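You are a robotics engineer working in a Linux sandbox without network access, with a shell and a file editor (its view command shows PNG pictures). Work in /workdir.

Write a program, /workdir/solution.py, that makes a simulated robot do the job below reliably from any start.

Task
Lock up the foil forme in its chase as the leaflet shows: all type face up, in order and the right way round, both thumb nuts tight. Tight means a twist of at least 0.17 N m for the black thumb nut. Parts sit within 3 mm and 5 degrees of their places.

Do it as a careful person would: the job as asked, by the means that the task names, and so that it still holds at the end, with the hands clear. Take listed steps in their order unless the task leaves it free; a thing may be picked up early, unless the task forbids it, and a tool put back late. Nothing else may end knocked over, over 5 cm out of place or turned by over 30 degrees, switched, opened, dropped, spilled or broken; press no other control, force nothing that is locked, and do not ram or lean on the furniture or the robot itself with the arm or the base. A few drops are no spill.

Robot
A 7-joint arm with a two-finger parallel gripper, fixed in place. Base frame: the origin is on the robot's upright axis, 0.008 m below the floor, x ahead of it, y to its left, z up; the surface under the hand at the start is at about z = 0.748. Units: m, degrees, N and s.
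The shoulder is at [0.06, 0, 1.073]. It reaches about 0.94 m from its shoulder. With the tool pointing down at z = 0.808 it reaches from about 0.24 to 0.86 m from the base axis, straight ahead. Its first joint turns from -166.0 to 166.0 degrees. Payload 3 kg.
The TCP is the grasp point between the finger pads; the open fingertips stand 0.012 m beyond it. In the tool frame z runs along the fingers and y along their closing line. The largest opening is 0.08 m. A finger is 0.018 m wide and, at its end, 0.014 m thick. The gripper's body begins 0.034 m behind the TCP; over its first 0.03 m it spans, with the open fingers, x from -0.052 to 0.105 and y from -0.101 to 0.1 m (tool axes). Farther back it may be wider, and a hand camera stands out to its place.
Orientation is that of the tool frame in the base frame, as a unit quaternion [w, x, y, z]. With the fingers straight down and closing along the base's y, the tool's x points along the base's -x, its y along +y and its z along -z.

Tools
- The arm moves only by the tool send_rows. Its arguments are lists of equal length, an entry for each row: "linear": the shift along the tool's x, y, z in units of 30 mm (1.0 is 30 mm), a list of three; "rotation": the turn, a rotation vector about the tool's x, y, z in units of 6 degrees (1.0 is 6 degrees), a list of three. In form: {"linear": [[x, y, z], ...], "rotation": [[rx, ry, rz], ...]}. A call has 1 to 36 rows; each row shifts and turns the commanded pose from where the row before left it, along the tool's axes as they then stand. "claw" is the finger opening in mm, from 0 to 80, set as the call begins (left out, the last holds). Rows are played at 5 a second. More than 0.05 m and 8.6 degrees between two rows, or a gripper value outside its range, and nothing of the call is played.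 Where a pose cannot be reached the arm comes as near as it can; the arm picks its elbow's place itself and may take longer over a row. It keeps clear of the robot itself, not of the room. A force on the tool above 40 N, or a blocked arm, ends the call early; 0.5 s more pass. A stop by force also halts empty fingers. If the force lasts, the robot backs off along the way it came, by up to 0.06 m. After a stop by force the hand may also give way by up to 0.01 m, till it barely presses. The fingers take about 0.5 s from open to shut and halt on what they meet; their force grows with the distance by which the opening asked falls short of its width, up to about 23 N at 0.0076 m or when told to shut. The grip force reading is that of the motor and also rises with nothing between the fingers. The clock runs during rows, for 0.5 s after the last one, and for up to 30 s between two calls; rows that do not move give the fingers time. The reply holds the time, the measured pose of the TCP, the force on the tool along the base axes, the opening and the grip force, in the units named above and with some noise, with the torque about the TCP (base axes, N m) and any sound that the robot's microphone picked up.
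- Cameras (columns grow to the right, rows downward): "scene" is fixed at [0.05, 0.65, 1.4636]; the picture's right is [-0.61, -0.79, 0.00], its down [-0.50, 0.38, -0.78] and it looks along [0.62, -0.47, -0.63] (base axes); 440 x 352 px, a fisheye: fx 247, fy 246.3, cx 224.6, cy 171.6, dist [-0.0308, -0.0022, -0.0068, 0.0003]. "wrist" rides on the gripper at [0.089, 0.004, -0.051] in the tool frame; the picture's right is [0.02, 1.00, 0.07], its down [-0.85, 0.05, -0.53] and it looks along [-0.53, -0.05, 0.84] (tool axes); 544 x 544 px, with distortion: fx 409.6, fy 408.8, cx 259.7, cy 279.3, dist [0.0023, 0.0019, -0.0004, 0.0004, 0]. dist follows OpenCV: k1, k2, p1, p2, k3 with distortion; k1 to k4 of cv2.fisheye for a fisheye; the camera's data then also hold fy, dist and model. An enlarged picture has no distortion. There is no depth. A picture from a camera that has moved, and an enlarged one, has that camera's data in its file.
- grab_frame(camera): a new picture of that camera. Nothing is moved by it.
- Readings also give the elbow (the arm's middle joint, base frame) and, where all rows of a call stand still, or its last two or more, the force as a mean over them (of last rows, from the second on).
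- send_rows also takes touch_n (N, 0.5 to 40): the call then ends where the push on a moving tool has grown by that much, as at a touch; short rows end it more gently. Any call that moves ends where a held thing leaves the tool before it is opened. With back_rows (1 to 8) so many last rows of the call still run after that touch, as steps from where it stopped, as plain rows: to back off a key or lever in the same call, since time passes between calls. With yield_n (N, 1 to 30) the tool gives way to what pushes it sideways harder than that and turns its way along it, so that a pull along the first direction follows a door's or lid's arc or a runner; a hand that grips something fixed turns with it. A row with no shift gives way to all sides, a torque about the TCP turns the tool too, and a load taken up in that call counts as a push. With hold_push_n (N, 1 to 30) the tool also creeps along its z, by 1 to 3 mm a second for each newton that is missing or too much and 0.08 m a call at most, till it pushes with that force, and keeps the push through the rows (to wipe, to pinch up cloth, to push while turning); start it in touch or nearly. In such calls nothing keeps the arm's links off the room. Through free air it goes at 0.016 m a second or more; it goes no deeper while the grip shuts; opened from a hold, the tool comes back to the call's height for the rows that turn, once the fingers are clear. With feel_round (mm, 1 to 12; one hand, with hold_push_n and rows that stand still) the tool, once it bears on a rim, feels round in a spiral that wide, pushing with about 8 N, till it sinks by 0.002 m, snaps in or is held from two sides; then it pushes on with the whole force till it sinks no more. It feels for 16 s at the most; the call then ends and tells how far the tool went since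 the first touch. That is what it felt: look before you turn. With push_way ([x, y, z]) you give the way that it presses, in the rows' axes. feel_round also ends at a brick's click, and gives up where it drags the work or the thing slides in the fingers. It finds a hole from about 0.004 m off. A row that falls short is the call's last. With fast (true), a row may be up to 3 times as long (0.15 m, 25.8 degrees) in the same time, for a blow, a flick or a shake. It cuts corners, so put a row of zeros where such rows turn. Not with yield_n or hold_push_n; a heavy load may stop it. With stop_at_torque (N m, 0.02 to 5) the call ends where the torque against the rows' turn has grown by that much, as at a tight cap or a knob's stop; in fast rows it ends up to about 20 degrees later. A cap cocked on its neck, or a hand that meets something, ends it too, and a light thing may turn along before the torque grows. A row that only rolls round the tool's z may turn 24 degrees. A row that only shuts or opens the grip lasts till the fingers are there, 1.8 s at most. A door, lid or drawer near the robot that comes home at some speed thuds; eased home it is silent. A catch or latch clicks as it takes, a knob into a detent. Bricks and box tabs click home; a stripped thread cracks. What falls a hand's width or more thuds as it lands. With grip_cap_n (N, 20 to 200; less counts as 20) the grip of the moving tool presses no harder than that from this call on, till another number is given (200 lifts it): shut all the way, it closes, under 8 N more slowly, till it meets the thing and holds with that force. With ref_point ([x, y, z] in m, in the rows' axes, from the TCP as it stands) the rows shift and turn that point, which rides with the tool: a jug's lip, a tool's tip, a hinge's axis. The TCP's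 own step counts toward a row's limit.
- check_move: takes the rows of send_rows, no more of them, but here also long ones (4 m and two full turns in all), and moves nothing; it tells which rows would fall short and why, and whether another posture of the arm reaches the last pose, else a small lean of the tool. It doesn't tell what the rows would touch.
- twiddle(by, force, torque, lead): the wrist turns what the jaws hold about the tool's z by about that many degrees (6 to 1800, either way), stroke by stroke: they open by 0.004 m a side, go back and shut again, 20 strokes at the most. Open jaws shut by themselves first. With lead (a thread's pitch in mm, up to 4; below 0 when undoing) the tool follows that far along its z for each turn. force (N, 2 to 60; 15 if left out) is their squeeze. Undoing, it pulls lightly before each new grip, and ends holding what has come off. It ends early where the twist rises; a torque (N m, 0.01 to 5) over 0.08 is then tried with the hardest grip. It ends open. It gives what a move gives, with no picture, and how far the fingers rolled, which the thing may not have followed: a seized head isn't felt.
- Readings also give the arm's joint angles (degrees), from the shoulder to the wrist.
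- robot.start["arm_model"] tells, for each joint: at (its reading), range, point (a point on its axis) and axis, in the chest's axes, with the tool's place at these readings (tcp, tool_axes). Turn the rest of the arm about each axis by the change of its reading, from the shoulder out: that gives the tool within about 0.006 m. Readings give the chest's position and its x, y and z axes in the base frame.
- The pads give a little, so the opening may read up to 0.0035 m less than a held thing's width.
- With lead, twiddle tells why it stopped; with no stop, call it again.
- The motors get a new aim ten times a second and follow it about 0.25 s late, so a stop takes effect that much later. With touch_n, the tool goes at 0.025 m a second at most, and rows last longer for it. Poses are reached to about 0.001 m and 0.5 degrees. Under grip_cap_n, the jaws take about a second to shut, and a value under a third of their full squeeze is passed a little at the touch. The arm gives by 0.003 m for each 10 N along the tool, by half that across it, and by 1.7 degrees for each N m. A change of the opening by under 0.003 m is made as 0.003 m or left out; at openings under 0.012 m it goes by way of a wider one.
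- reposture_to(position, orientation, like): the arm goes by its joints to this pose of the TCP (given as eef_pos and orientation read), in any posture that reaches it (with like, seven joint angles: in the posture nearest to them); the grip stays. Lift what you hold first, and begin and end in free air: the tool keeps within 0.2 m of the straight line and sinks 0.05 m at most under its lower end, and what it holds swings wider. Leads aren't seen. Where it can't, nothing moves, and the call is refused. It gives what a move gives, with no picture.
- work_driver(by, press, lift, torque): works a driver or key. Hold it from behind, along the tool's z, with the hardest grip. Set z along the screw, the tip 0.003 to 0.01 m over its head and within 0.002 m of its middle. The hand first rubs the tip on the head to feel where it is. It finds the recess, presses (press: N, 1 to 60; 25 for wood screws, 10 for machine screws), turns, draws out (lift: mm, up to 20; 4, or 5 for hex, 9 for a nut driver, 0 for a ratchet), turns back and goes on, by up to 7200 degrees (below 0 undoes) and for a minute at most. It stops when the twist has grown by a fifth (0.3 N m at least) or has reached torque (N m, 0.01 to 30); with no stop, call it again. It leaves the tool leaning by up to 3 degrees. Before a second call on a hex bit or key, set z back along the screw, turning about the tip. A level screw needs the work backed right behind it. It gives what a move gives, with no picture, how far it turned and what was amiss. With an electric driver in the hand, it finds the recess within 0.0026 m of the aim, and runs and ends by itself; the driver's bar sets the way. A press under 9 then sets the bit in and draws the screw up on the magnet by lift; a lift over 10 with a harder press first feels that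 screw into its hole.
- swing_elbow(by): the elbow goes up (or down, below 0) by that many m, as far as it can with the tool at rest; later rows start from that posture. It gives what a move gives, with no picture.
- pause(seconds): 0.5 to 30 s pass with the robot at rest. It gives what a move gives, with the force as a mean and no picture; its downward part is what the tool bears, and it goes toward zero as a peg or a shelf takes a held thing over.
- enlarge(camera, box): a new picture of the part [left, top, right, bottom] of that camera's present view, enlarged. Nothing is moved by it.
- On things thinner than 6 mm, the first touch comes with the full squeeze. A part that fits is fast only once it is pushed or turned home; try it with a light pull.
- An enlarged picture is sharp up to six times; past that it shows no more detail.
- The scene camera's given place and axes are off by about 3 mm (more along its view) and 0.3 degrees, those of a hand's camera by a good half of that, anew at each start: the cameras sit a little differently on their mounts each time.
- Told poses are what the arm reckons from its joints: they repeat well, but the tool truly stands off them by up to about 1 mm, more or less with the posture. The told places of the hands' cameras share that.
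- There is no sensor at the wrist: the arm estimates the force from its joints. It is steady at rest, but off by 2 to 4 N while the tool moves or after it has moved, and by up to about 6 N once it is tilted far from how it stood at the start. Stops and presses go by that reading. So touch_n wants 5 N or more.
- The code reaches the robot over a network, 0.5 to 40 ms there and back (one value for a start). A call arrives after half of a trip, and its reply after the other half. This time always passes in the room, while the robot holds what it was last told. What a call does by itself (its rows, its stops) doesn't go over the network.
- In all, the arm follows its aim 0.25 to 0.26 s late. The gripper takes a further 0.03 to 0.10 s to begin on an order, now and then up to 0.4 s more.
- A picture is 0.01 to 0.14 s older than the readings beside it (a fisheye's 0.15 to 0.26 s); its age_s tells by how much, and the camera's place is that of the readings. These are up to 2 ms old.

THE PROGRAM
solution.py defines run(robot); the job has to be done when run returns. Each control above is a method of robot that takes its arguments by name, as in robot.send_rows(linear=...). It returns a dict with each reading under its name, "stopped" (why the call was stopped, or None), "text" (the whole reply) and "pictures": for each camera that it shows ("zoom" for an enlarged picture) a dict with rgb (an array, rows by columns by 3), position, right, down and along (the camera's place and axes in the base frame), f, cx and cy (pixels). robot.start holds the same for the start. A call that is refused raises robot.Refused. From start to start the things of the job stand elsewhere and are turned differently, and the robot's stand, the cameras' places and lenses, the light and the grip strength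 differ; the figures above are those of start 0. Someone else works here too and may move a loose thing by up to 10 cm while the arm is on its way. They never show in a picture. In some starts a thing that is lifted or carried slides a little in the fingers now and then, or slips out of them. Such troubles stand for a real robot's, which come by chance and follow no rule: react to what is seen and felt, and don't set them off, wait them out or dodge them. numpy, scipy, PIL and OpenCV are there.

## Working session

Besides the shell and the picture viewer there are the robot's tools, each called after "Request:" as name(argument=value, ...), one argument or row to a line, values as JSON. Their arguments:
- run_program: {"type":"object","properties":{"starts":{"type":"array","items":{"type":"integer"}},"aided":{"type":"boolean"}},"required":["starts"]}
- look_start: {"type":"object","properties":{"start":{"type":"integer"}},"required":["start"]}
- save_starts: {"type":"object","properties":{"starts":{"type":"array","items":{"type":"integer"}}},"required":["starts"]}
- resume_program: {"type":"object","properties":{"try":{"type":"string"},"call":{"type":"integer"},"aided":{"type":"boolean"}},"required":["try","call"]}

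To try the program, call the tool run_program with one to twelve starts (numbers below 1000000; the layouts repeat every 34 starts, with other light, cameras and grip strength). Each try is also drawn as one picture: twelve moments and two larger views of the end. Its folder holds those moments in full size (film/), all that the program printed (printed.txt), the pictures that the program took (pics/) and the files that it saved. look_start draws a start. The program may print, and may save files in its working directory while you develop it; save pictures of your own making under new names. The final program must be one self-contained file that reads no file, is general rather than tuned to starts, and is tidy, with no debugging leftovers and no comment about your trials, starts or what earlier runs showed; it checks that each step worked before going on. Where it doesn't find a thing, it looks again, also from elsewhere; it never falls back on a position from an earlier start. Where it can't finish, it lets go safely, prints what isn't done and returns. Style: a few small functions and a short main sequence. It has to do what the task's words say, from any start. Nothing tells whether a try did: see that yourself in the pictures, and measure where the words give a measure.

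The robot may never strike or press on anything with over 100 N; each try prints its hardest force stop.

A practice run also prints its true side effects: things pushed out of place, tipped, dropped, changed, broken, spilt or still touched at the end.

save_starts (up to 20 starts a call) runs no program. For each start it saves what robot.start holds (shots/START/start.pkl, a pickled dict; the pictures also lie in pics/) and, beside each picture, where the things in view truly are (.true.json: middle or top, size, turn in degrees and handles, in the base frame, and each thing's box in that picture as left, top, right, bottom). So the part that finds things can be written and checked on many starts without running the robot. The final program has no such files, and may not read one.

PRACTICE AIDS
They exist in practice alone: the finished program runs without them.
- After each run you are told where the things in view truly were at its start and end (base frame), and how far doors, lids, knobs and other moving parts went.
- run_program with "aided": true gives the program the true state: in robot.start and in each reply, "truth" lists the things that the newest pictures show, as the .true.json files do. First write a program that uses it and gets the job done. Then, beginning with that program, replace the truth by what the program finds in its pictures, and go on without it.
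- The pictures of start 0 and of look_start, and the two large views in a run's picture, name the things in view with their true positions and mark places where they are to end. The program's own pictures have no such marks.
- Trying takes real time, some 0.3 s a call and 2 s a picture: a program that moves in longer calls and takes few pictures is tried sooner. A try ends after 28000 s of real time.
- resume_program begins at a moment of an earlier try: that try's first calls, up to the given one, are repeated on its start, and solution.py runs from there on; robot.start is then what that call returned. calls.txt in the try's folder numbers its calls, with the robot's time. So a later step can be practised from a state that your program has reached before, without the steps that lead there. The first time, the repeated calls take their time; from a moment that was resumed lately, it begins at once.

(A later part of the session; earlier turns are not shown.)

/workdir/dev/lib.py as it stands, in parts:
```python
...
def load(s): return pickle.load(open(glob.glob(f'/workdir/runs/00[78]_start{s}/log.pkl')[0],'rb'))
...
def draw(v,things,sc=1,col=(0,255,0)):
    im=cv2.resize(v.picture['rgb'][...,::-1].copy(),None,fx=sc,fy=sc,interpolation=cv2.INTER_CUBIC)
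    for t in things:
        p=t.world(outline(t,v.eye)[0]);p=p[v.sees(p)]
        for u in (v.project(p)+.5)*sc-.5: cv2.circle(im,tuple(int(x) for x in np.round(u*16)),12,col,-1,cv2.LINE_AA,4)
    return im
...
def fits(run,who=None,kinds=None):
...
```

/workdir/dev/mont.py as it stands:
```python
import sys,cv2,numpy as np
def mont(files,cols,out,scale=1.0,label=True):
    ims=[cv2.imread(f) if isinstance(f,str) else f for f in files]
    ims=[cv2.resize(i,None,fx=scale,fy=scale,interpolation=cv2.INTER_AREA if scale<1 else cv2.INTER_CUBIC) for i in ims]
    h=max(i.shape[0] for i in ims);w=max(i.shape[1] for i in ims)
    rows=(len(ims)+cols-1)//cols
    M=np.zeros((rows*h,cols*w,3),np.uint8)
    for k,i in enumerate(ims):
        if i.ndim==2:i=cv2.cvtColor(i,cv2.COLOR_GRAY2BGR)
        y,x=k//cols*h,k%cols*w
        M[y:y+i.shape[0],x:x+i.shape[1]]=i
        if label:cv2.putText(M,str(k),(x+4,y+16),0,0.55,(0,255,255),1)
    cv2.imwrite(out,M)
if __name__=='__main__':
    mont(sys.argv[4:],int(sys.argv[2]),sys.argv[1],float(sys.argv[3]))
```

```bash
cd /workdir && cat src/b2_find.py src/b3_room.py src/c_arm.py
```

```text
# ---------------------------------------------------------------- finding things

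def top_view(view, middle, half, grain):
    """Redraws a picture as seen from above at the height of middle: points, colours, and what was in sight."""
    steps = np.arange(-half, half, grain)
    grid = middle + np.stack(np.meshgrid(steps, steps, [0.0]), -1)[:, :, 0]
    pixels = view.project(grid).astype(np.float32)
    soft = cv2.GaussianBlur(view.rgb, (0, 0), min(0.35 * grain / abs(view.pixel_size(middle)), 8.0))
    colours = cv2.remap(soft, pixels[..., 0], pixels[..., 1], cv2.INTER_LINEAR, borderMode=cv2.BORDER_REPLICATE)
    return grid, colours + 3.0, view.sees(grid)


def tint(colours):
    """Hue and saturation of white-balanced colours."""
    red, green, blue = np.moveaxis(colours, -1, 0)
    warm, yellow = red - (green + blue) / 2, 0.866 * (green - blue)
    return heading((warm, yellow)), np.hypot(warm, yellow) / colours.mean(-1)


def telltale(kind, colours):
    """The picture in which a kind stands out: its own colour for bars, else the lightness."""
    if kind not in HUES:
        return np.log(colours[..., :2].mean(-1) + 0.15)
    hue, saturation = tint(colours)
    own, slack, vivid = HUES[kind]
    return np.clip(2 - np.abs(wrap(hue - own)) / slack, 0, 1) * np.clip(2 * saturation / vivid - 1, 0, 1)


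@functools.cache
def stamps(kind, grain):
    """The look of a kind from above at each turn: the turns, the looks, where they count, and their side."""
    half = np.array(SIZES[kind][:2]) / 2
    radius = {"quoin": 11, "nut": 19}.get(kind, np.hypot(*half) + (8 if half[0] > 50 else 0))
    side = 2 * int(radius * MM / grain) + 1
    fine = grain / MM / 3
    x, y = (np.indices((3 * side, 3 * side))[::-1] - 3 * side // 2) * fine
    beyond = np.maximum(np.abs(x) - half[0], np.abs(y) - half[1])
    if kind == "quoin":
        look, mask = np.hypot(x, y) > 4, np.hypot(x, y) < radius
    elif kind == "nut":
        look, mask = np.hypot(x, y) > half[0] + 1, np.hypot(x, y) < radius
    elif kind == "chase":
        look, mask = beyond > 1, (beyond < 9) & (beyond > -10)
    elif kind in HUES:
        look, mask = beyond < 2, beyond < 9
    else:
        loops = [np.int32((loop / MM / fine + 3 * side // 2) * 16) for loop in FACES[kind]]
        look, mask = cv2.fillPoly(np.zeros(x.shape, np.uint8), loops, 1, shift=4), beyond < -1.8
    turns = np.arange(0.0, 1 if kind in BORES else SYMMETRY[kind], 3 if half[0] > 50 else 6)
    layers = cv2.GaussianBlur(np.float32(np.dstack([look, mask])), (0, 0), 2.0)
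    turned = np.array([cv2.warpAffine(layers, cv2.getRotationMatrix2D((3 * side // 2,) * 2, -angle, 1), x.shape)
                       [1::3, 1::3].reshape(-1, 2) for angle in turns])
    looks, masks = turned[..., 0].T, np.float32(turned[..., 1].T > 0.5)
    looks = (looks - (looks * masks).sum(0) / masks.sum(0)) * masks
    return turns, looks / np.linalg.norm(looks, axis=0), masks, side


def matches(kind, grid, image, where, grain, least):
    """The local best matches of a kind's look at the given spots, as (score, point, turn), best first."""
    turns, looks, masks, side = stamps(kind, grain)
    windows = np.lib.stride_tricks.sliding_window_view(np.pad(np.float32(image), side // 2, "edge"), (side, side))
    score, angle = np.zeros(image.shape), np.zeros(image.shape)
    for rows, columns in np.array_split(np.array(np.nonzero(where)), 1 + where.sum() // 2000, axis=1):
        patches = windows[rows, columns].reshape(len(rows), side * side)
        spread = patches ** 2 @ masks - (patches @ masks) ** 2 / masks.sum(0) + 0.05 ** 2 * masks.sum(0)
        alike = patches @ looks / np.sqrt(spread)
        score[rows, columns], angle[rows, columns] = alike.max(1), turns[alike.argmax(1)]
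    peaks = (score > least) & (score == ndimage.maximum_filter(score, 13))
    return sorted(zip(score[peaks], grid[peaks], angle[peaks]), key=lambda match: -match[0])[:6]


def edge_strength(views, thing, span=1.0 * MM):
    """How clearly the plain edges of a thing show where it is thought to be."""
    merits = []
    for view in views:
        points, _, _, offsets, slope, light = edge_profiles(view, thing, span)
        nearness = np.exp(-(offsets * view.pixel_size(thing.pos) / span) ** 2)
        merits.append(np.sqrt((slope / light * nearness).max(1))[points[:, 2] <= thing.size[2]])
    return np.concatenate(merits).mean()


def settle(views, guess, others=()):
    """Fits a rough find; flowers and quoins first get the turn that their outline shows."""
    if guess.kind == "quoin":
        guess = max((guess.slid(0, 0, angle) for angle in range(0, 180, 5)),
                    key=lambda thing: edge_strength(views, thing, 1.5 * MM))
    thing = fit(views, guess, (2, 1, 0.6) if guess.kind in TYPE else (4, 2.5, 1.2, 0.6), others)
    if thing.kind == "flower":
        thing = max((thing, thing.slid(0, 0, 90)), key=lambda thing: edge_strength(views, thing, 0.6 * MM))
        thing = fit(views, thing, (0.6,), others)
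    return thing


def looks_right(view, thing, white):
    """Whether the top of a fitted thing has the colour of its kind."""
    x, y = np.meshgrid(np.linspace(-0.33, 0.33, 12), np.linspace(-0.33, 0.33, 12))
    top = view.sample(view.project(thing.world(np.dstack([x, y, np.ones_like(x)]) * thing.size))) + 3.0
    around = view.sample(view.project(thing.corners(0.012))[None]) + 3.0
    hue, saturation = tint(top.mean((0, 1)) / white)
    if thing.kind in BORES:
        return saturation < 0.3 and (np.median(top) < 0.6 * np.median(around)) == (thing.kind == "nut")
    own, slack, _ = HUES.get(thing.kind, HUES["rule"])
    striped = top[..., 0].mean(1).std() > 0.085 * top[..., 0].mean()
    return abs(wrap(hue - own)) < 1.3 * slack and striped == {"rule": True, "reglet": False}.get(thing.kind, striped)


def same_spot(a, b):
    return any(np.all(np.abs(one.local(two.top)[:2]) < one.size[:2] / 2 + 4 * MM) for one, two in ((a, b), (b, a)))


def best_of(things):
    """Of things that claim one spot, keeps the best."""
    kept = []
    for thing in sorted(things, key=lambda thing: -thing.score):
        if not any(same_spot(thing, other) for other in kept):
            kept.append(thing)
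    return kept


def detect(view, kinds, middle, half, white):
    """The things of these kinds that stand upright around middle, on a surface at its height."""
    layer = functools.cache(lambda z, grain: top_view(view, middle + z * UP, half, grain))
    rough = []
    for kind in kinds:
        height = SIZES[kind][2] * MM
        z, grain = ((height + RELIEF, 1.25 * MM) if kind in TYPE else (height, 1.25 * MM) if kind == "quoin" else
                    (height / 2, 4 * MM if kind == "chase" else 2.5 * MM))
        grid, colours, seen = layer(z, grain)
        image = telltale(kind, colours / white)
        if kind in HUES:
            where = cv2.blur(image, (3, 3)) > 0.4
        elif kind in TYPE:
            busy = cv2.blur(np.abs(image - cv2.blur(image, (5, 5))), (11, 11)) > 0.045
            where = busy & (cv2.blur(telltale("rule", colours / white), (15, 15)) > 0.3)
        elif kind == "chase":
            where = seen
        else:
            where = cv2.blur(image, (3, 3)) < cv2.blur(image, (17, 17)) - 0.15
        for score, point, angle in matches(kind, grid, image, where & seen, grain, 0.55):
            rough.append(Thing(point - z * UP, turn("z", angle), kind, score))
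    found = []
    for guess in best_of([t for t in rough if t.kind in TYPE]) + [t for t in rough if t.kind not in TYPE]:
        if view.sees(guess.corners()).mean() > 0.7:
            thing = settle([view], guess)
            if thing.score > 0.4 and (thing.kind == "chase" or looks_right(view, thing, white)):
                found.append(replace(thing, score=(thing.score + 2 * guess.score) / 3))
    return best_of(found)


def raised_points(views, table):
    """Triangulates the spots that several pictures share and keeps those that stand above the parts."""
    sift, matcher = cv2.SIFT_create(contrastThreshold=0.025), cv2.BFMatcher()
    marks = []
    for view in views:
        keys, looks = sift.detectAndCompute(cv2.cvtColor(view.picture["rgb"], cv2.COLOR_RGB2GRAY), None)
        if len(keys) > 2:
            marks.append((view.eye, view.rays(np.array([key.pt for key in keys])), looks))
    points = [np.empty((0, 3))]
    for (eye_a, rays_a, looks_a), (eye_b, rays_b, looks_b) in itertools.combinations(marks, 2):
        base = eye_b - eye_a
        if not 0.08 < np.linalg.norm(base) < 0.33:
            continue
        pairs = [(best.queryIdx, best.trainIdx) for best, second in matcher.knnMatch(looks_a, looks_b, k=2)
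                 if best.distance < 0.7 * second.distance]
        first, second = np.array(pairs, int).reshape(-1, 2).T
        a, b = rays_a[first], rays_b[second]
        across = np.cross(a, b)
        sine = np.linalg.norm(across, axis=1) + 1e-9
        depth = (np.cross(base, b) * across).sum(1) / sine ** 2
        met = (np.abs(across @ base) < 1.5 * MM * sine) & (sine > 0.12) & (depth > 0.15)
        points.append((eye_a + depth[:, None] * a)[met])
    points = np.vstack(points)
    points = points[(points[:, 2] > table + 0.03) & (points[:, 2] < table + 0.35)]
    crowd = KDTree(points).query_ball_point(points, 0.025, return_length=True)
    return points[crowd >= 5]


def leaning_board(points, table):
    """The largest leaning plane among the points: a grid over it, down to the table, and the points on it."""
    picks = points[np.random.default_rng(0).integers(len(points), size=(3, 1500))]
    normals = unit(np.cross(picks[1] - picks[0], picks[2] - picks[0]) + 1e-12)
    near = np.abs(points @ normals.T - (picks[0] * normals).sum(1)) < 3 * MM
    on = near[:, (near.sum(0) * (np.abs(normals[:, 2]) < 0.7)).argmax()]
    patch = csgraph.connected_components(distance.cdist(points[on], points[on]) < 0.06)[1]
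    on[on] = patch == np.bincount(patch).argmax()
    middle = points[on].mean(0)
    normal = np.linalg.eigh(np.cov(points[on].T))[1][:, 0]
    across = unit(np.cross(UP, normal))
    upward = np.cross(normal, across)
    u, v = (points[on] - middle) @ across, (points[on] - middle) @ upward
    u, v = np.meshgrid(np.arange(u.min() - 0.03, u.max() + 0.035, 0.008),
                       np.arange((table - middle[2]) / upward[2], v.max() + 0.035, 0.008))
    return middle + u.reshape(-1, 1) * across + v.reshape(-1, 1) * upward, on


def tall_things(views, table):
    """Points that cover the boards and whatever else stands tall on the bench."""
    points, boards = raised_points(views, table), []
    while len(points) > 40:
        grid, on = leaning_board(points, table)
        if on.sum() < 40:
            break
        boards.append(grid)
        points = points[KDTree(grid).query(points)[0] > 0.015]
    return np.vstack(boards + [points])


# ---------------------------------------------------------------- the arm

FINGERTIP = 0.012
WIDEST = 0.08
# Boxes in the tool frame (low and high corner, mm). A finger's y counts from its pad; the rest has a margin.
FINGER_BOXES = np.array([[(-9, 0, -6), (9, 14, 12)], [(-10, 0, -15), (10, 19, -6)], [(-11, 0, -36), (11, 27, -15)]])
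HAND_BOXES = np.array([[(-26, -106, -150), (26, 106, -32)], [(-57, -26, -95), (0, 26, -41)],
                       [(0, -32, -105), (117, 32, -44)], [(-80, -80, -300), (80, 80, -105)]])


def finger_blocks(pose, gap):
    """The parts of the hand that get into its camera's way."""
    return [Thing(pose.world([0.0, side * (gap / 2 + 0.014), -0.046]), pose.rot, "finger") for side in (-1, 1)] + [
        Thing(pose.world([0.0, 0.0, -0.1]), pose.rot, "palm")]


def hand_boxes(gap):
    return np.vstack([FINGER_BOXES * MM + [0.0, gap / 2, 0.0], HAND_BOXES * MM])


def hand_clearance(points, pose, gap):
    """How far the hand stays from the nearest of the points."""
    local = pose.local(points)
    local[:, 1] = np.abs(local[:, 1])
    local = local[(local[:, 1] < 0.13) & (np.abs(local[:, 0]) < 0.14) & (local[:, 2] < 0.03), None]
    boxes = hand_boxes(gap)
    return np.maximum(boxes[:, 0] - local, local - boxes[:, 1]).max(-1).min(initial=0.02)


def hand_bottom(pose, gap):
    """The height of the hand's lowest corner."""
    slope = np.array([pose.rot[2, 0], -abs(pose.rot[2, 1]), pose.rot[2, 2]])
    return pose.pos[2] + (hand_boxes(gap) * slope).min(1).sum(1).min()


class Arm:
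    """Straight moves, reach and pictures from the hand camera."""

    def __init__(self, robot):
        self.robot = robot
        self.state = robot.pause(seconds=0.5)
        self.shoulder = np.array(self.state["chest position"]) + [0.06, 0.0, 0.0]
        self.camera_error = np.zeros(6)
        self.lens = robot.grab_frame(camera="wrist")["pictures"]["wrist"]
        view = View(self.lens, self.camera_error)
        self.mount = self.pose.inverse @ Pose(view.eye, view.axes)

    @property
    def pose(self):
        turned = Rotation.from_quat(np.roll(self.state["orientation"], -1))
        return Pose(np.array(self.state["eef_pos"]), turned.as_matrix())

    @property
    def gap(self):
        return self.state["gripper_width"]

    def bearing(self, point):
        return heading(point - self.shoulder)

    def wrist(self, pose):
        """The last joint's angle and the shoulder-to-wrist distance that a tool pose needs."""
        x, y, z = pose.local(self.shoulder)
        return wrap(45.0 - heading((x, y))) - 45.0, np.hypot(np.hypot(x, y) - 0.088, z + 0.207)

    def reaches(self, pose):
        roll, stretch = self.wrist(pose)
        return -201.0 < roll < 111.0 and stretch < 0.716

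    def play(self, poses, **options):
        """Plays the poses as rows. True if they were stopped on the way."""
        steps = [a.inverse @ b for a, b in zip([self.pose] + poses, poses)]
        linear = [(step.pos / 0.03).tolist() for step in steps]
        rotation = [(Rotation.from_matrix(step.rot).as_rotvec(degrees=True) / 6).tolist() for step in steps]
        for k in range(0, len(poses), 36):
            self.state = self.robot.send_rows(linear=linear[k:k + 36], rotation=rotation[k:k + 36], **options)
            if self.state["stopped"]:
                return True
        return False

    def line(self, start, goal, step):
        """Poses along the straight way, with the hand rolling the way that its joint allows."""
        lean = Rotation.align_vectors([goal.rot[:, 2]], [start.rot[:, 2]])[0]
        spin = heading(((lean.as_matrix() @ start.rot).T @ goal.rot)[:, 0])
        spin += 360.0 * round((self.wrist(goal)[0] - self.wrist(start)[0] - spin) / 360.0)
        length = np.linalg.norm(goal.pos - start.pos)
        angle = np.hypot(spin, np.degrees(lean.magnitude()))
        # The arm lands best from a short last row, but skips rows of about a millimetre.
        last = 1.0 / max(length / 0.0026, angle / 1.5, 1.0)
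        rows = int(np.ceil(max(length / step, angle / 8.0) * (1.0 - last)))
        shares = list(np.linspace(0.0, 1.0 - last, rows + 1)[1:]) + [1.0]
        return [Pose(start.pos + (goal.pos - start.pos) * s, (lean ** s).as_matrix() @ start.rot @ turn("z", spin * s))
                for s in shares]

    def move(self, *goals, step=0.03, **options):
        """Goes straight from pose to pose and settles at the last. True if it was stopped on the way."""
        poses = [pose for start, goal in zip((self.pose,) + goals, goals) for pose in self.line(start, goal, step)]
        return self.play(poses + [goals[-1]] * 2, **options)

    def touch(self, pose, way, before=0.004, beyond=0.003):
        """Comes up to a pose along a way, slowly at the end, and goes on till it touches. True if it did."""
        if self.move(pose.shifted(-before * way), step=0.005, touch_n=9):
            return True
        creep = [pose.shifted(depth * way) for depth in np.arange(1.1 * MM - before, beyond + MM, 1.1 * MM)]
        return self.play(creep + creep[-1:] * 2, touch_n=6)

    def swing(self, pose):
        """Goes through free air to a pose, with the elbow up. False if it can't get there."""
        like = [self.bearing(pose.pos), 15.0, 0.0, 110.0, 0.0, 60.0, self.wrist(pose)[0]]
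        try:
            self.robot.reposture_to(position=pose.pos.tolist(), like=[float(angle) for angle in like],
                                    orientation=np.roll(Rotation.from_matrix(pose.rot).as_quat(), 1).tolist())
        except self.robot.Refused:
            return False
        self.state = self.robot.pause(seconds=0.5)
        return True

    def claw(self, gap):
        self.play([self.pose] * 4, claw=float(np.clip(gap / MM, 0.0, 80.0)))

    def camera_pose(self, eye, yaw, pitch):
        """The tool pose that puts the camera at eye, looking pitch from straight down toward yaw."""
        own_pitch = np.degrees(np.arctan2(-self.mount.rot[0, 2], self.mount.rot[2, 2]))
        rot = tool_down(yaw, pitch - own_pitch)
        return Pose(eye - rot @ self.mount.pos, rot)

    def look(self, points=None):
        """A picture from the hand; with points, an enlarged one of the region around them."""
        fingers = finger_blocks(self.pose, self.gap)
        if points is None:
            return View(self.robot.grab_frame(camera="wrist")["pictures"]["wrist"], self.camera_error, fingers)
        camera = self.pose @ self.mount
        now = dict(self.lens, position=camera.pos, **dict(zip(("right", "down", "along"), camera.rot.T)))
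        size = len(self.lens["rgb"])
        pixels = np.clip(View(now, self.camera_error).project(points), 0, size)
        half = np.clip(np.ptp(pixels, axis=0).max() / 2, size / 12, size / 2)
        middle = np.clip((pixels.min(0) + pixels.max(0)) / 2, half, size - half)
        box = [int(round(edge)) for edge in (*(middle - half), *(middle + half))]
        return View(self.robot.enlarge(camera="wrist", box=box)["pictures"]["zoom"], self.camera_error, fingers)
```

```bash
cd /workdir && cat src/d_survey.py src/e_bench.py src/f_handle.py src/g_job.py
```

```text
# ---------------------------------------------------------------- getting to know the bench

TABLE = 0.742
WIDEST_BEARING = 105.0
# The camera's distance from the robot, its height over the table and its pitch from straight down.
SURVEY_ARCS = ((0.42, 0.44, 15.0), (0.62, 0.42, 18.0))
OUTWARD_ARC = (0.47, 0.38, 52.0)


def look_round(arm, table, bearings, radius, height, pitch):
    """Pictures from along an arc around the robot."""
    for bearing in bearings:
        eye = arm.shoulder * [1, 1, 0] + radius * level(bearing) + (table + height) * UP
        if abs(bearing) < WIDEST_BEARING and arm.swing(arm.camera_pose(eye, bearing, pitch)):
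            yield arm.look()


def middle_of(view, table):
    """The middle of the part of the table that a picture shows."""
    along = view.axes[:, 2]
    return view.eye + along * (table - view.eye[2]) / along[2] + 0.08 * level(heading(along))


def find_chase(arm):
    """Sweeps the bench till the chase shows."""
    ahead = arm.bearing(arm.pose.pos)
    bearings = ahead - np.copysign(1, ahead - 20) * np.array([0, 25, 50, -25, -50, 75, 100, 125, -75])
    for arc in SURVEY_ARCS:
        for view in look_round(arm, TABLE, bearings, *arc):
            grid, colours, seen = top_view(view, middle_of(view, TABLE) + FLOOR * UP, 0.4, 4 * MM)
            image = telltale("chase", colours / np.median(colours))
            for _, point, angle in matches("chase", grid, image, seen, 4 * MM, 0.6):
                chase = Thing(point - FLOOR * UP, turn("z", angle), "chase")
                if view.sees(chase.corners()).mean() > 0.7:
                    chase = fit([view], chase, (6, 4, 2.5, 1.2), unknowns=4)
                    if chase.score > 0.55:
                        return chase
    raise Trouble("the chase is not to be seen")


def circle_chase(arm, chase):
    """Pictures of the chase from all sides."""
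    views = []
    for side, pitch in ((0, 5), (-80, 25), (0, 40), (80, 25), (170, 15)):
        yaw = arm.bearing(chase.pos) + side
        pose = arm.camera_pose(chase.pos - 0.3 * tool_down(yaw, pitch)[:, 2], yaw, pitch + 4)
        if arm.reaches(pose) and arm.swing(pose):
            views.append(arm.look())
    for height in (0.25, 0.13):
        arm.move(Pose(chase.pos + height * UP, tool_down(arm.bearing(chase.pos))))
        views.append(arm.look())
    return views


def head_up(views, chase):
    """Of the chase's two like turns, the one that has the studs where the pictures show them."""
    def stud_contrast(guess):
        spots = guess.world(STUDS - 5 * MM * UP)[:, None] + (np.indices((9, 9, 1)).reshape(3, -1).T - [4, 4, 0]) * 0.0015
        return np.mean([np.log(view.sample(view.project(spots)).mean(-1) + 20).std(1) for view in views])

    return max((chase, chase.slid(0, 0, 180)), key=stud_contrast)


def calibrate(arm, views, chase, table=None):
    """Finds the chase's pose together with the error of the camera's mount; table is its felt height."""
    for span in (6, 4, 2.5, 1.2, 1):
        marks = [edge_marks(view, chase, span * MM) for view in views]

        def misses(change):
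            moved = chase.slid(*change[6:])
            for view in views:
                view.correct(change[:6] * MM)
            felt = [] if table is None else np.repeat(0.5 * (moved.pos[2] - table) / MM, 50)
            return np.concatenate([miss(moved) * weight for miss, weight in marks] + [0.1 * change[:6], felt])

        start = np.r_[arm.camera_error / MM, np.zeros(4)]
        change = least_squares(misses, start, loss="cauchy", f_scale=max(0.4, span / 3)).x
        misses(change)
        arm.camera_error, chase = change[:6] * MM, chase.slid(*change[6:])
    return chase


def feel_table(arm, chase):
    """The table's height, from a touch on the floor of the chase."""
    floor = Pose(chase.pos + (FLOOR + FINGERTIP) * UP, arm.pose.rot)
    arm.claw(0.0)
    if not arm.touch(floor, -UP, before=0.008, beyond=0.01):
        raise Trouble("the floor of the chase is not where it seemed to be")
    table = arm.pose.pos[2] - FLOOR - FINGERTIP
    arm.move(floor.shifted(0.25 * UP))
    arm.claw(WIDEST)
    return table


def table_colour(views, chase):
    ring = chase.corners(0.02)[[0, 2, 6, 4]]
    ring = np.linspace(ring, np.roll(ring, 1, 0), 12).reshape(-1, 3)
    return np.median(np.vstack([view.sample(view.project(ring)[None])[0][view.sees(ring, [chase])]
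                                for view in views]), 0)


class Bench:
    """What is known of the bench. Parts that are set are kept in the chase's frame."""

    def __init__(self, arm):
        self.arm = arm
        chase = find_chase(arm)
        views = circle_chase(arm, chase)
        chase = head_up(views, calibrate(arm, views, chase))
        self.chase = calibrate(arm, views, chase, feel_table(arm, chase))
        self.table = self.chase.pos[2]
        self.white = table_colour(views, self.chase)
        self.loose, self.set, self.tall = [], [], np.empty((0, 3))
        self.survey()
        self.area = Delaunay(np.vstack([thing.corners()[:, :2] for thing in self.loose + [self.chase]]))

    def survey(self):
        """Looks over the whole bench for the loose parts and for what stands in the way."""
        arm, ahead = self.arm, self.arm.bearing(self.chase.pos)
        views = [view for arc, way in zip(SURVEY_ARCS, (1, -1))
                 for view in look_round(arm, self.table, ahead + way * np.arange(-60, 61, 20), *arc)]
        outward = list(look_round(arm, self.table, ahead + np.arange(-50, 51, 10), *OUTWARD_ARC))
        self.tall = tall_things(outward, self.table)
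        self.loose = self.parts_in(views + outward[::2])

    def parts_in(self, views):
        """The parts still to be set that these pictures agree on."""
        wanted = [place.kind for place in PLACES[len(self.set):]]
        finds = [thing for view in views
                 for thing in detect(view, sorted(set(wanted)), middle_of(view, self.table), 0.4, self.white)
                 if np.linalg.norm((thing.pos - self.arm.shoulder)[:2]) < 1.02]
        votes = {thing: sum(other.score - 0.55 for other in finds
                            if other.kind == thing.kind and np.linalg.norm(other.pos - thing.pos) < 0.005)
                 for thing in best_of(finds)}
        parts = []
        for thing in sorted(votes, key=votes.get, reverse=True):
            if votes[thing] > 0.27 and thing.kind in wanted:
                wanted.remove(thing.kind)
                parts.append(thing)
        return parts

    def things(self, without=None):
        return [self.chase @ part for part in self.set if part is not without] + [
            part for part in self.loose if part is not without]

    def obstacles(self, without=None):
        return np.vstack([self.tall, self.chase.skin()] + [thing.skin() for thing in self.things(without)])

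    def room(self, obstacles, pose, gap):
        """The hand's clearance at a pose; below zero where it can't go."""
        if not self.arm.reaches(pose) or hand_bottom(pose, gap) < self.table + 0.5 * MM:
            return -1.0
        return hand_clearance(obstacles, pose, gap)

    def travel(self, goal):
        """Goes up, across and down to a pose, as low as is safe."""
        arm, start = self.arm, self.arm.pose
        for height in self.table + np.array([0.07, 0.1, 0.15, 0.2, 0.27, 0.36]):
            over = [pose.shifted(max(height - pose.pos[2], 0.0) * UP) for pose in (start, goal)]
            if all(hand_clearance(self.tall, pose, arm.gap) > 0.006 for pose in arm.line(*over, 0.02)):
                break
        if arm.move(*over, goal):
            raise Trouble(f"the arm was stopped on its way ({arm.state['stopped']})")

    def see_chase(self, others=()):
        """Brings the chase's pose up to date from where the hand is."""
        chase = fit([self.arm.look()], self.chase, (3, 1.5, 0.8), self.things() + list(others))
        if chase.score < 0.6:
            raise Trouble("the chase is no longer where it was")
        self.chase = chase

    def see(self, part, others=()):
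        """Takes a close look at a part from where the hand is. None if it isn't there."""
        view = self.arm.look(part.corners(0.015))
        seen = fit([view], part, (3, 2, 1.2, 0.6), others)
        return seen if seen.score > 0.55 else None


# ---------------------------------------------------------------- handling parts

def grip_width(part, grip):
    return part.size[0] if part.kind == "nut" else np.abs(grip.rot[:, 1]) @ part.size


def grips(part, turns, offsets=(0,), tilts=(0,)):
    """Hand poses in a part's frame: turned about it, offset (mm) along it, and tilted about the closing line."""
    tip = (7.5 if part.kind in FACES else 2.0) * MM
    poses = [Pose(np.array([offset * MM, 0.0, 0.0]), tool_down(angle, tilt))
             for tilt in tilts for offset in offsets for angle in turns]
    return [pose.shifted((tip + np.abs(pose.rot[2]) @ [0.009, 0.0, FINGERTIP]) * UP) for pose in poses]


def any_grips(part):
    """All grips by which a part can be lifted, the surest first."""
    tilts = (0, 15, -15, 30, -30, 42, -42)
    if part.size[0] > WIDEST:
        return grips(part, (0, 180), (0, 20, -20, 40, -40, 58, -58), tilts)
    return grips(part, range(0, 360, 30 if part.kind == "nut" else 90), (0,), tilts)


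def twins(part):
    """The part in each turn in which it looks the same."""
    return [part.slid(0, 0, angle) for angle in range(0, 360, SYMMETRY[part.kind])]


def plan_pick(bench, part, options):
    """Of the options (grip, spot to set the part down), the first with ample room, else the roomiest.

    Gives the part in the turn to take it in, the grip, the opening and the spot; None if no option has room.
    """
    obstacles = bench.obstacles(without=part)
    best, most = None, 0.7 * MM
    for rank, (grip, spot) in enumerate(options):
        width = grip_width(part, grip)
        there = bench.room(obstacles, spot @ grip, width + 0.004)
        for twin, spare in itertools.product(twins(part), (0.012, 0.005)) if there > MM else []:
            room = min(bench.room(obstacles, twin @ grip, width + spare), spare / 4) - 1e-5 * rank
            if room > most:
                best, most = (twin, grip, width + spare, spot), room
    return best


def pick(bench, part, grip, gap):
    """Takes a part from just above it and lifts it."""
    arm, pose, width = bench.arm, part @ grip, grip_width(part, grip)
    arm.move(pose.slid(0, 0, 0, -35), claw=gap / MM)
    if arm.move(pose, step=0.005, touch_n=9):
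        raise Trouble(f"the fingers met something beside the {part.kind}")
    arm.claw(0.0)
    if not -0.0036 < arm.gap - width < 0.0015:
        raise Trouble(f"the fingers missed the {part.kind}")
    if arm.move(arm.pose.shifted(0.05 * UP), step=0.012):
        raise Trouble(f"the {part.kind} did not come up")


def grip_now(bench, part, grip):
    """Looks how the part sits in the fingers."""
    hand = bench.arm.pose

    def slipped(thing, x, z, pitch):
        return hand @ Pose(np.array([x, 0.0, z]) * MM, turn("y", 0.1 * pitch)) @ (hand.inverse @ thing)

    expected = hand @ grip.inverse @ Thing(np.zeros(3), np.eye(3), part.kind)
    view = bench.arm.look(expected.corners(0.012))
    seen = fit([view], expected, (3, 1.5, 0.8, 0.5), moved=slipped)
    return seen.inverse @ hand


def set_down(bench, part, grip, spot, aside=np.zeros(3)):
    """Lowers a held part, aside of its spot until it is nearly down, and lets go of it there."""
    arm, pose = bench.arm, spot @ grip
    if arm.move(pose.shifted(aside + 0.03 * UP), pose.shifted(aside + 0.004 * UP), step=0.005, touch_n=9):
        raise Trouble(f"the {part.kind} met something on its way down")
    arm.touch(pose, -UP)
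    let_go(arm)


def let_go(arm):
    arm.claw(arm.gap + 0.004)
    arm.move(arm.pose.slid(0, 0, 0, -35), step=0.012)


def push(bench, part, way, distance):
    """Pushes a part in the chase from behind, about that far, until it stops."""
    arm, obstacles = bench.arm, bench.obstacles()
    length, width = np.abs(way @ part.rot) @ part.size, np.abs(np.cross(UP, way) @ part.rot) @ part.size
    tip = (7.5 if part.kind in TYPE else 3.0) * MM
    options = []
    for gap, angle, side in itertools.product((0.06, 0.0), (0, 90, 180, 270), (0, 3, -3, 6, -6)):
        if gap == 0.0 or width > WIDEST and angle % 180 == 0:
            behind = length / 2 + (0.014 if angle % 180 else 0.009)
            pose = Pose(part.pos - behind * way + side * MM * np.cross(UP, way) + (FINGERTIP + tip) * UP,
                        tool_down(heading(way) + angle))
            start, end = pose.shifted(-0.004 * way), pose.shifted(distance * way)
            if min(bench.room(obstacles, start, gap), bench.room(bench.tall, end, gap)) > MM:
                roll = abs(arm.wrist(pose)[0] - arm.wrist(arm.pose)[0])
                options.append((roll + 50 * abs(side) - 9000 * gap, len(options), gap, start, end))
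    if not options:
        raise Trouble(f"there is no room to push the {part.kind}")
    _, _, gap, start, end = min(options)
    bench.travel(start.shifted(0.05 * UP))
    arm.move(start.shifted(0.03 * UP), claw=gap / MM)
    if arm.move(start, step=0.005, touch_n=9):
        raise Trouble(f"the fingers met something behind the {part.kind}")
    arm.touch(end, way)
    arm.move(arm.pose.shifted(-0.003 * way), arm.pose.shifted(0.05 * UP - 0.003 * way), step=0.012)


def drag(bench, pose, shift):
    """Presses the shut fingers on top of a part, where they touch it at that pose, and draws it along."""
    arm = bench.arm
    bench.travel(pose.shifted(0.04 * UP))
    arm.claw(0.0)
    if not arm.touch(pose, -UP):
        raise Trouble("the part to be drawn along is not there")
    pressed = arm.pose.shifted(-0.003 * UP)
    arm.move(pressed, pressed.shifted(shift), step=0.004)
    arm.move(arm.pose.shifted(0.04 * UP), step=0.012)


# ---------------------------------------------------------------- the job

def in_chase(kind, x, y, yaw=0.0, z=0.0):
    return Thing(np.array([x, y, z]) * MM + FLOOR * UP, turn("z", yaw), kind)


# The leaflet's steps 2 to 9, in the chase's frame (mm; the head of the forme lies toward +y).
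PLACES = [in_chase(*place) for place in (
    ("red", -27.5, 78.8), ("rule", -27.5, 63.8),
    ("peace", -81.7, 39.6), ("level", -45.6, 39.6), ("enter", -9.4, 39.6), ("exit", 26.7, 39.6),
    ("reglet", -27.5, 15.5),
    ("flower", -85.7, -5.7), ("seven", -60.6, -5.7), ("two", -38.5, -5.7), ("nought", -16.5, -5.7),
    ("two", 5.6, -5.7), ("flower", 30.7, -5.7),
    ("rule", -27.5, -27.0), ("green", -27.5, -45.0),
    ("green", 57.0, 15.8, 90),
    ("quoin", -27.2, -72.6), ("quoin", 84.6, 15.7, 90),
    ("nut", -27.2, -72.6, 0, 12), ("nut", 84.6, 15.7, 0, 12))]


def landings(place):
    """The grips with which a part can go into the chase, each with the spot where it lands."""
    if place.kind == "nut":
        return [(grip, place) for grip in grips(place, range(0, 360, 30))]
    if place.kind == "quoin":
        return [(grip, place.slid(0, 0.4)) for grip in grips(place, (90, 270))]
    if place.kind == "green":
        # Beside the forme there is no room for a finger, so the grip lies beyond the forme's end.
        offset, spot = (42, place.slid(44, -2)) if place.yaw == 0 else (-58, place.slid(-28, -2))
        return [(grip, spot) for grip in grips(place, (0, 180), (offset,))]
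    offsets = (0, 18, -18, 36, -36, 54, -54) if place.size[0] > WIDEST else (0,)
    return [(grip, place.slid(0.7, -back)) for back in ((19, 35, 50) if place.kind == "red" else (19,)) for grip in grips(place, (0, 180), offsets)]


def fetch(bench, place):
    """Lifts a part for a place. Gives the part, the grip and the landing spot in the chase's frame."""
    arm = bench.arm
    options = [(grip, bench.chase @ spot) for grip, spot in landings(place)]
    for part in [part for part in bench.loose if part.kind == place.kind]:
        if plan := plan_pick(bench, part, options):
            twin, grip, gap, spot = plan
            bench.travel((twin @ grip).slid(0, 0, 0, -100))
            seen = bench.see(twin)
            if seen is None:
                raise Trouble(f"the {part.kind} is no longer where it was")
            pick(bench, seen, grip, gap)
            bench.loose.remove(part)
            return seen, grip, bench.chase.inverse @ spot
    raise Trouble(f"there is no room to take the {place.kind}")


def look_at_set(bench, part):
    """Looks at the part that was set last, with the camera nearly straight above it."""
    arm = bench.arm
    poses = [bench.chase @ Pose(part.pos + 0.115 * UP, tool_down(angle)).slid(-55, 0) for angle in (0, 90, 180, 270)]
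    bench.travel(min((pose for pose in poses if bench.room(bench.tall, pose, WIDEST) > 0.005),
                     key=lambda pose: abs(arm.wrist(pose)[0] - arm.wrist(arm.pose)[0])))
    bench.see_chase()
    seen = bench.see(bench.chase @ part, bench.things(without=bench.set[-1]))
    if seen is None:
        raise Trouble(f"the {part.kind} is not where it was put")
    bench.set[-1] = bench.chase.inverse @ seen
    return bench.set[-1]


def push_home(bench, place, axis):
    part = bench.set[-1]
    way = np.array([[-1.0, 0.0, 0.0], [0.0, 1.0, 0.0]])[axis]
    distance = (place.pos - part.pos) @ way
    push(bench, bench.chase @ replace(part, rot=place.rot), bench.chase.rot @ way, distance)
    bench.set[-1] = part.shifted(distance * way)


def set_part(bench, place):
    arm = bench.arm
    part, grip, spot = fetch(bench, place)
    bench.travel((bench.chase @ spot @ grip).shifted(0.05 * UP))
    bench.see_chase([arm.pose @ grip.inverse @ Thing(np.zeros(3), np.eye(3), part.kind)])
    grip_now(bench, part, grip)
    aside = np.zeros(3) if part.kind in ("green", "quoin", "nut") else 0.004 * bench.chase.rot[:, 0]
    set_down(bench, part, grip, bench.chase @ spot, aside)
    bench.set.append(spot)
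    if part.kind == "green":
        spot = look_at_set(bench, spot)
        shift = place.rot[:, 0] * ((place.pos - spot.pos) @ place.rot[:, 0])
        poses = [bench.chase @ spot @ Pose((spot.size[2] + FINGERTIP) * UP, tool_down(angle)) for angle in (90, 270)]
        drag(bench, max(poses, key=lambda pose: bench.room(bench.tall, pose, 0.0)), bench.chase.rot @ shift)
        look_at_set(bench, spot.shifted(shift))
    if part.kind != "quoin":
        push_home(bench, place, 1 if place.yaw == 0 else 0)
    part = look_at_set(bench, bench.set[-1])
    if part.kind != "quoin" and part.pos[0] - place.pos[0] > 1.2 * MM:
        push_home(bench, place, 0)
        look_at_set(bench, bench.set[-1])
```

```bash
cd /workdir && cat dev/trace.py dev/x1.py dev/ed.py dev/lib.py dev/obs.py; ls runs
```

```text
import pickle as _pk, time as _time, traceback as _tb
np.set_printoptions(precision=2,suppress=True,linewidth=200)
_LOG=[None]
def note(*a):
    if _LOG[0] is None: _LOG[0]=open('trace.txt','w')
    print(*a,file=_LOG[0],flush=True)
class Traced:
    def __init__(s,r): s.r=r;s.start=r.start;s.Refused=r.Refused;s.n=0;s.truth=r.start.get('truth')
    def __getattr__(s,name):
        def f(**k):
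            o={a:b for a,b in k.items() if a not in('linear','rotation','like','orientation','position','camera')}
            who='/'.join(x.name for x in _tb.extract_stack()[:-1] if x.name not in('run','_run_module_as_main','_run_code','<module>','f','play','w','_run','main','<listcomp>'))[-60:]
            try: x=getattr(s.r,name)(**k)
            except s.Refused as e: note('  REFUSED',name,who,o,str(e)[:300]);raise
            s.n+=1
            for p in x.get('pictures',{}).values(): p['n']=s.n
            if x.get('truth'): s.truth=x['truth']
            if 'eef_pos' in x and name not in('grab_frame','enlarge'):
                note(' ',s.n,name[:4],who,len(k.get('linear',[])),o or '',np.array(x['eef_pos'])*1e3,'F',np.round(x['force'],1),'w %.1f g %.0f'%(x['gripper_width']*1e3,x['grasp_force']),'q',np.round(x['joint angles']).astype(int),'STOP '+str(x['stopped'])[11:70] if x['stopped'] else '')
                if name=='twiddle' or 'feel_round' in k or 'hold_push_n' in k: note('   ',{a:b for a,b in x.items() if a not in('text','truth','pictures','eef_pos','orientation','force','joint angles','elbow','chest position','chest axes','gripper_width','grasp_force')})
            else: note(' ',s.n,name,who,o or '')
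            return x
        return f
def _kind(n): return [k for k in ('chase','reglet','green','red','rule','quoin','nut','peace','level','enter','exit','flower','seven','two','nought','') if k in n][0]
def _tt(t): return Thing(np.array(t['centre'][:2]+[t['foot_top_z'][0]]),turn('z',t['yaw']),_kind(t['name']),t['foot_top_z'][1]-t['foot_top_z'][0])
def true(robot,kind,near=None):
    L=[_tt(t) for t in robot.truth or [] if _kind(t['name'])==kind]
    if not L: return None
    return L[0] if near is None else min(L,key=lambda t:np.linalg.norm(t.pos-near))
def _d(a,b):
    if a is None or b is None: return 'None'
    return '%s %.1f'%(b.local(a.pos)/MM,wrap(a.yaw-b.yaw,SYMMETRY.get(getattr(b,'kind',''),360)))
def _hook(owner,name,after):
    f=owner[name] if isinstance(owner,dict) else getattr(owner,name)
    def w(*a,**k):
        r=f(*a,**k);after(r,*a);return r
    owner.__setitem__(name,w) if isinstance(owner,dict) else setattr(owner,name,w)
_F=[]
def _fit(r,views,thing,*a):
    who=_tb.extract_stack()[-3].name
    if R_[0] and who!='settle':
        if not _F: _F.append(open('fits.pkl','wb'))
        T=lambda t:(t.pos,t.rot,t.kind,t.score);v=views[0]
        _pk.dump(dict(who=who,pic={k:x for k,x in v.picture.items() if k!='rgb'},eye=v.eye,axes=v.axes,fingers=[T(f) for f in v.fingers],guess=T(thing),got=T(r),others=[T(o) for o in (a[1] if len(a)>1 else [])]),_F[0]);_F[0].flush()
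    if R_[0] and _tb.extract_stack()[-3].name in('see','see_chase'):
        t=true(R_[0],r.kind,r.pos);note('fit',r.kind,'%.2f'%r.score,'moved',_d(r,thing),'vs true',_d(r,t))
def _grip(r,bench,part,grip,*a):
    h=bench.arm.pose;t=true(R_[0],part.kind,h.pos);n=r.inverse;o=grip.inverse
    note('held',part.kind,(n.pos-o.pos)/MM,Rotation.from_matrix(n.rot@o.rot.T).as_rotvec(degrees=True),'true',None if t is None else (h.local(t.pos)-o.pos)/MM)
R_=[None]
def save(bench,name):
    T=lambda t:(t.pos,t.rot,t.kind,t.score)
    _pk.dump(dict(n=R_[0].n,err=bench.arm.camera_error,chase=T(bench.chase),loose=[T(t) for t in bench.loose],set=[T(t) for t in bench.set],rest={k:v for k,v in vars(bench).items() if k in('table','white','tall','area')}),open(name,'wb'))
def restore(arm,name):
    D=_pk.load(open(name,'rb'));b=Bench.__new__(Bench);b.arm=arm;arm.camera_error=D['err'];vars(b).update(D['rest'])
    b.chase=Thing(*D['chase']);b.loose=[Thing(*t) for t in D['loose']];b.set=[Thing(*t) for t in D['set']];return b
def traced(robot):
    R_[0]=Traced(robot);G=globals();_hook(G,'fit',_fit);_hook(G,'grip_now',_grip);return R_[0]
def nut(bench,place):
    arm=bench.arm;robot=arm.robot
    part,grip,spot=fetch(bench,place)
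    bench.travel((bench.chase@spot@grip).shifted(.04*UP));bench.see_chase([arm.pose@grip.inverse@Thing(np.zeros(3),np.eye(3),'nut')]);grip_now(bench,part,grip)
    pose=bench.chase@place@grip
    def rep(t): note(t,pose.local(arm.pose.pos)/MM,wrap(arm.pose.yaw-pose.yaw));arm.look((bench.chase@place).corners(.01));note('  true',_d(true(robot,'nut',pose.pos),bench.chase@place))
    arm.move(pose.shifted(.012*UP));rep('over');save(bench,f'n{len(bench.set)}.pkl')
    arm.touch(pose.shifted(.006*UP),-UP,beyond=.005);rep('touch')
    for k in range(4):
        arm.state=robot.twiddle(by=720,lead=1.0,force=15,torque=.22);note(arm.state['text'][-500:].replace('\n',' | '));rep('twiddle')
    arm.claw(.04);arm.move(pose.shifted(.1*UP));arm.look();bench.set.append(place)
def run(robot):
    robot=traced(robot);arm=Arm(robot);bench=restore(arm,'/workdir/runs/015_start9/b13.pkl')
    try:
        for i,place in list(enumerate(PLACES))[len(bench.set):19]:
            save(bench,f'b{i}.pkl');note('=====',i,place.kind,robot.n,arm.state['t']);(nut if i>17 else set_part)(bench,place);note('SET',place.kind,_d(bench.set[-1],place))
    except Exception: note(_tb.format_exc()[-300:])
import re,glob
def _f(p): return glob.glob(f'/workdir/src/{p}*.py')[0] if '/' not in p else p
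def sub(p,a,b,n=1):
    p=_f(p);s=open(p).read();assert a in s,(p,a);open(p,'w').write(s.replace(a,b) if n==0 else s.replace(a,b,n))
def redef(p,text,name=None):
    """replace a def (top level or method) by text"""
    p=_f(p);s=open(p).read();text=text.strip('\n');ind=re.match(r' *',text).group() if text else None
    name=name or re.search(r'def (\w+)',text).group(1)
    m=re.search(r'^( *)def %s\('%name,s,re.M);assert m,name;ind=m.group(1)
    e=re.compile(r'\n\n+(?= {0,%d}\S|\Z)'%len(ind)).search(s,m.end())
    open(p,'w').write(s[:m.start()]+text+s[e.start():] if text else s[:m.start()]+s[e.end():])
import glob,pickle,sys,time,os
sys.path.insert(0,'/workdir/dev')
from mont import mont
for _f in sorted(glob.glob('/workdir/src/*.py')): exec(compile(open(_f).read(),_f,'exec'))
np.set_printoptions(precision=2,suppress=True,linewidth=170)
STARTS=[0,1,2,3,4,5,6,7,8,9,10,11,13]
def load(s): return pickle.load(open(glob.glob(f'/workdir/runs/00[78]_start{s}/log.pkl')[0],'rb'))
def kind(n): return [k for k in ('chase','reglet','green','red','rule','quoin','nut','peace','level','enter','exit','flower','seven','two','nought','') if k in n][0]
def tthing(t): return Thing(np.array(t['centre'][:2]+[t['foot_top_z'][0]]),turn('z',t['yaw']),kind(t['name']))
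def mk(l,err=np.zeros(6)): return View(l['pic'],err,finger_blocks(Pose(l['pos'],l['rot']),l['gap']))
def draw(v,things,sc=1,col=(0,255,0)):
    im=cv2.resize(v.picture['rgb'][...,::-1].copy(),None,fx=sc,fy=sc,interpolation=cv2.INTER_CUBIC)
    for t in things:
        p=t.world(outline(t,v.eye)[0]);p=p[v.sees(p)]
        for u in (v.project(p)+.5)*sc-.5: cv2.circle(im,tuple(int(x) for x in np.round(u*16)),12,col,-1,cv2.LINE_AA,4)
    return im
STARTS2=[0,1,2,3,5,8,12,14,15,16,17,19]
def load2(s):
    D=pickle.load(open(f'/workdir/runs/009_start{s}/log.pkl','rb'))
    for k in('calib','survey','out'): D[k]=[View(p,D['err'],[Thing(*f,'finger') for f in F]) for p,F in D[k]]
    D['chase']=Thing(*D['c'][2][:2],'chase');return D

import json
def fits(run,who=None,kinds=None):
    d=glob.glob(f'/workdir/runs/{run}')[0];f=open(d+'/fits.pkl','rb');J=[(j,json.load(open(j))) for j in sorted(glob.glob(d+'/pics/*.json'))]
    while True:
        try: e=pickle.load(f)
        except EOFError: return
        if who and e['who'] not in who.split() or kinds and e['got'][2] not in kinds.split(): continue
        p=e['pic'];j=min(J,key=lambda j:np.abs(np.array(j[1]['position'])-p['position']).sum()+np.abs(np.array(j[1]['along'])-p['along']).sum()+abs(j[1]['f']-p['f'])*1e-3+1e-6*abs(int(os.path.basename(j[0]).split('_')[0])-p['n']))[0]
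        v=View(dict(p,rgb=cv2.imread(j[:-4]+'png')[...,::-1].copy()),np.zeros(6),[Thing(*t) for t in e['fingers']]);v.eye=e['eye'];v.axes=e['axes']
        yield v,Thing(*e['guess']),Thing(*e['got']),[Thing(*t) for t in e['others']]
import os;os.environ['OPENBLAS_NUM_THREADS']='1'
exec(open('/workdir/dev/lib.py').read())
def det(s):
    D=load2(s);z=D['chase'].pos[2]
    return s,[[(t.kind,t.pos,t.rot,t.score) for t in detect(v,[k for k in SIZES if k not in('finger','chase')],middle_of(v,z),.4,D['white'])] for v in D['survey']+D['out'][::2]]
if not os.path.exists('dev/det3.pkl'):
    import multiprocessing as mp
    with mp.Pool(2) as P: pickle.dump(dict(P.map(det,STARTS2,1)),open('dev/det3.pkl','wb'))
DD=pickle.load(open('dev/det3.pkl','rb'))
ims=[];out={}
for s in STARTS2:
    D=load2(s);ch=D['chase'];cp=ch.pos;t0=time.time()
    V=D['out']
    R=raised_points(V,cp[2]);P=tall_things(V,cp[2]);out[s]=P
    az=heading(cp-[.06,0,0]);Z=turn('z',-az)
    im=np.full((300,440,3),255,np.uint8)
    def px(p):
        q=(p-[.06,0,0])@Z.T;return np.int32(np.c_[220-q[:,1]*310,300-(q[:,0]-.25)*310])
    for p,u in zip(P,px(P)): cv2.circle(im,tuple(map(int,u)),1,(255-int((p[2]-cp[2])*800),200,int((p[2]-cp[2])*800)),-1)
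    for u in px(R): cv2.circle(im,tuple(map(int,u)),0,(0,0,0),-1)
    A=[Thing(t[1],t[2],t[0],t[3]) for o in DD[s] for t in o];n=0
    for b in best_of(A)+[ch]:
        ok=[a for a in A if a.kind==b.kind and np.linalg.norm(a.pos-b.pos)<.004]
        if b.score>.85 or len(ok)>1 and b.score>.72: cv2.polylines(im,[px(b.corners()[[0,2,6,4]])],True,(0,0,200));n+=1
    for u in px(ch.world(STUDS)): cv2.circle(im,tuple(map(int,u)),2,(0,0,200),-1)
    cv2.circle(im,(220,300+77),int(.8*310),(150,150,150));cv2.putText(im,f's{s}',(30,16),0,.5,(0,0,0))
    q=ch.local(P);d=np.linalg.norm(np.maximum(abs(q[:,:2])-ch.size[:2]/2,0),axis=1)
    print(s,n-1,len(R),len(P),'%.1fs'%(time.time()-t0),'chase gap at foot %.0f, at 50mm %.0f'%(d.min()/MM,d[q[:,2]>.05].min()/MM),'top %.2f'%q[:,2].max())
    ims.append(im)
mont(ims[:12],3,'v/m.png',label=False);pickle.dump(out,open('dev/obs.pkl','wb'))
002_start0
003_start0
004_start0
005_start0
006_start0
006_start10
006_start13
006_start2
006_start4
006_start8
007_start0
008_start1
008_start10
008_start11
008_start13
008_start2
008_start3
008_start4
008_start5
008_start6
008_start7
008_start8
008_start9
009_start0
009_start1
009_start12
009_start14
009_start15
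009_start16
009_start17
009_start19
009_start2
009_start3
009_start5
009_start8
010_start2
011_start2
012_start2
013_start2
014_start2
015_start10
015_start9
016_start9
017_start9
018_start9
```

View /workdir/start0/pics/000_scene.png

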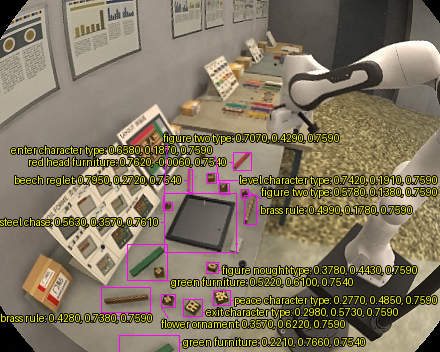

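```bash
cd /workdir && cat dev/mont.py && cat > /tmp/a.py <<'E'
exec(open('/workdir/dev/lib.py').read())
ims=[]
for v,g,t,o in fits('018_start9','see grip_now','quoin'):
    print(t.score);ims.append(draw(v,[t]))
for s in (0,1,2):
    T,L=load(s)
    for l in L:
        if 'nut' in l['tag']: ims.append(l['pic']['rgb'][...,::-1].copy());print(s,l['tag'],l['pic']['f'])
mont(ims[:6],3,'v/m.png')
T,L=load(0)
print([t for t in T if 'nut' in t['name'] or 'quoin' in t['name']])
E
python /tmp/a.py
```

```text
import sys,cv2,numpy as np
def mont(files,cols,out,scale=1.0,label=True):
    ims=[cv2.imread(f) if isinstance(f,str) else f for f in files]
    ims=[cv2.resize(i,None,fx=scale,fy=scale,interpolation=cv2.INTER_AREA if scale<1 else cv2.INTER_CUBIC) for i in ims]
    h=max(i.shape[0] for i in ims);w=max(i.shape[1] for i in ims)
    rows=(len(ims)+cols-1)//cols
    M=np.zeros((rows*h,cols*w,3),np.uint8)
    for k,i in enumerate(ims):
        if i.ndim==2:i=cv2.cvtColor(i,cv2.COLOR_GRAY2BGR)
        y,x=k//cols*h,k%cols*w
        M[y:y+i.shape[0],x:x+i.shape[1]]=i
        if label:cv2.putText(M,str(k),(x+4,y+16),0,0.55,(0,255,255),1)
    cv2.imwrite(out,M)
if __name__=='__main__':
    mont(sys.argv[4:],int(sys.argv[2]),sys.argv[1],float(sys.argv[3]))
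0.765530431797583
0.46237738064406075
0.63235381289848
0.5456372572855039
[]
```

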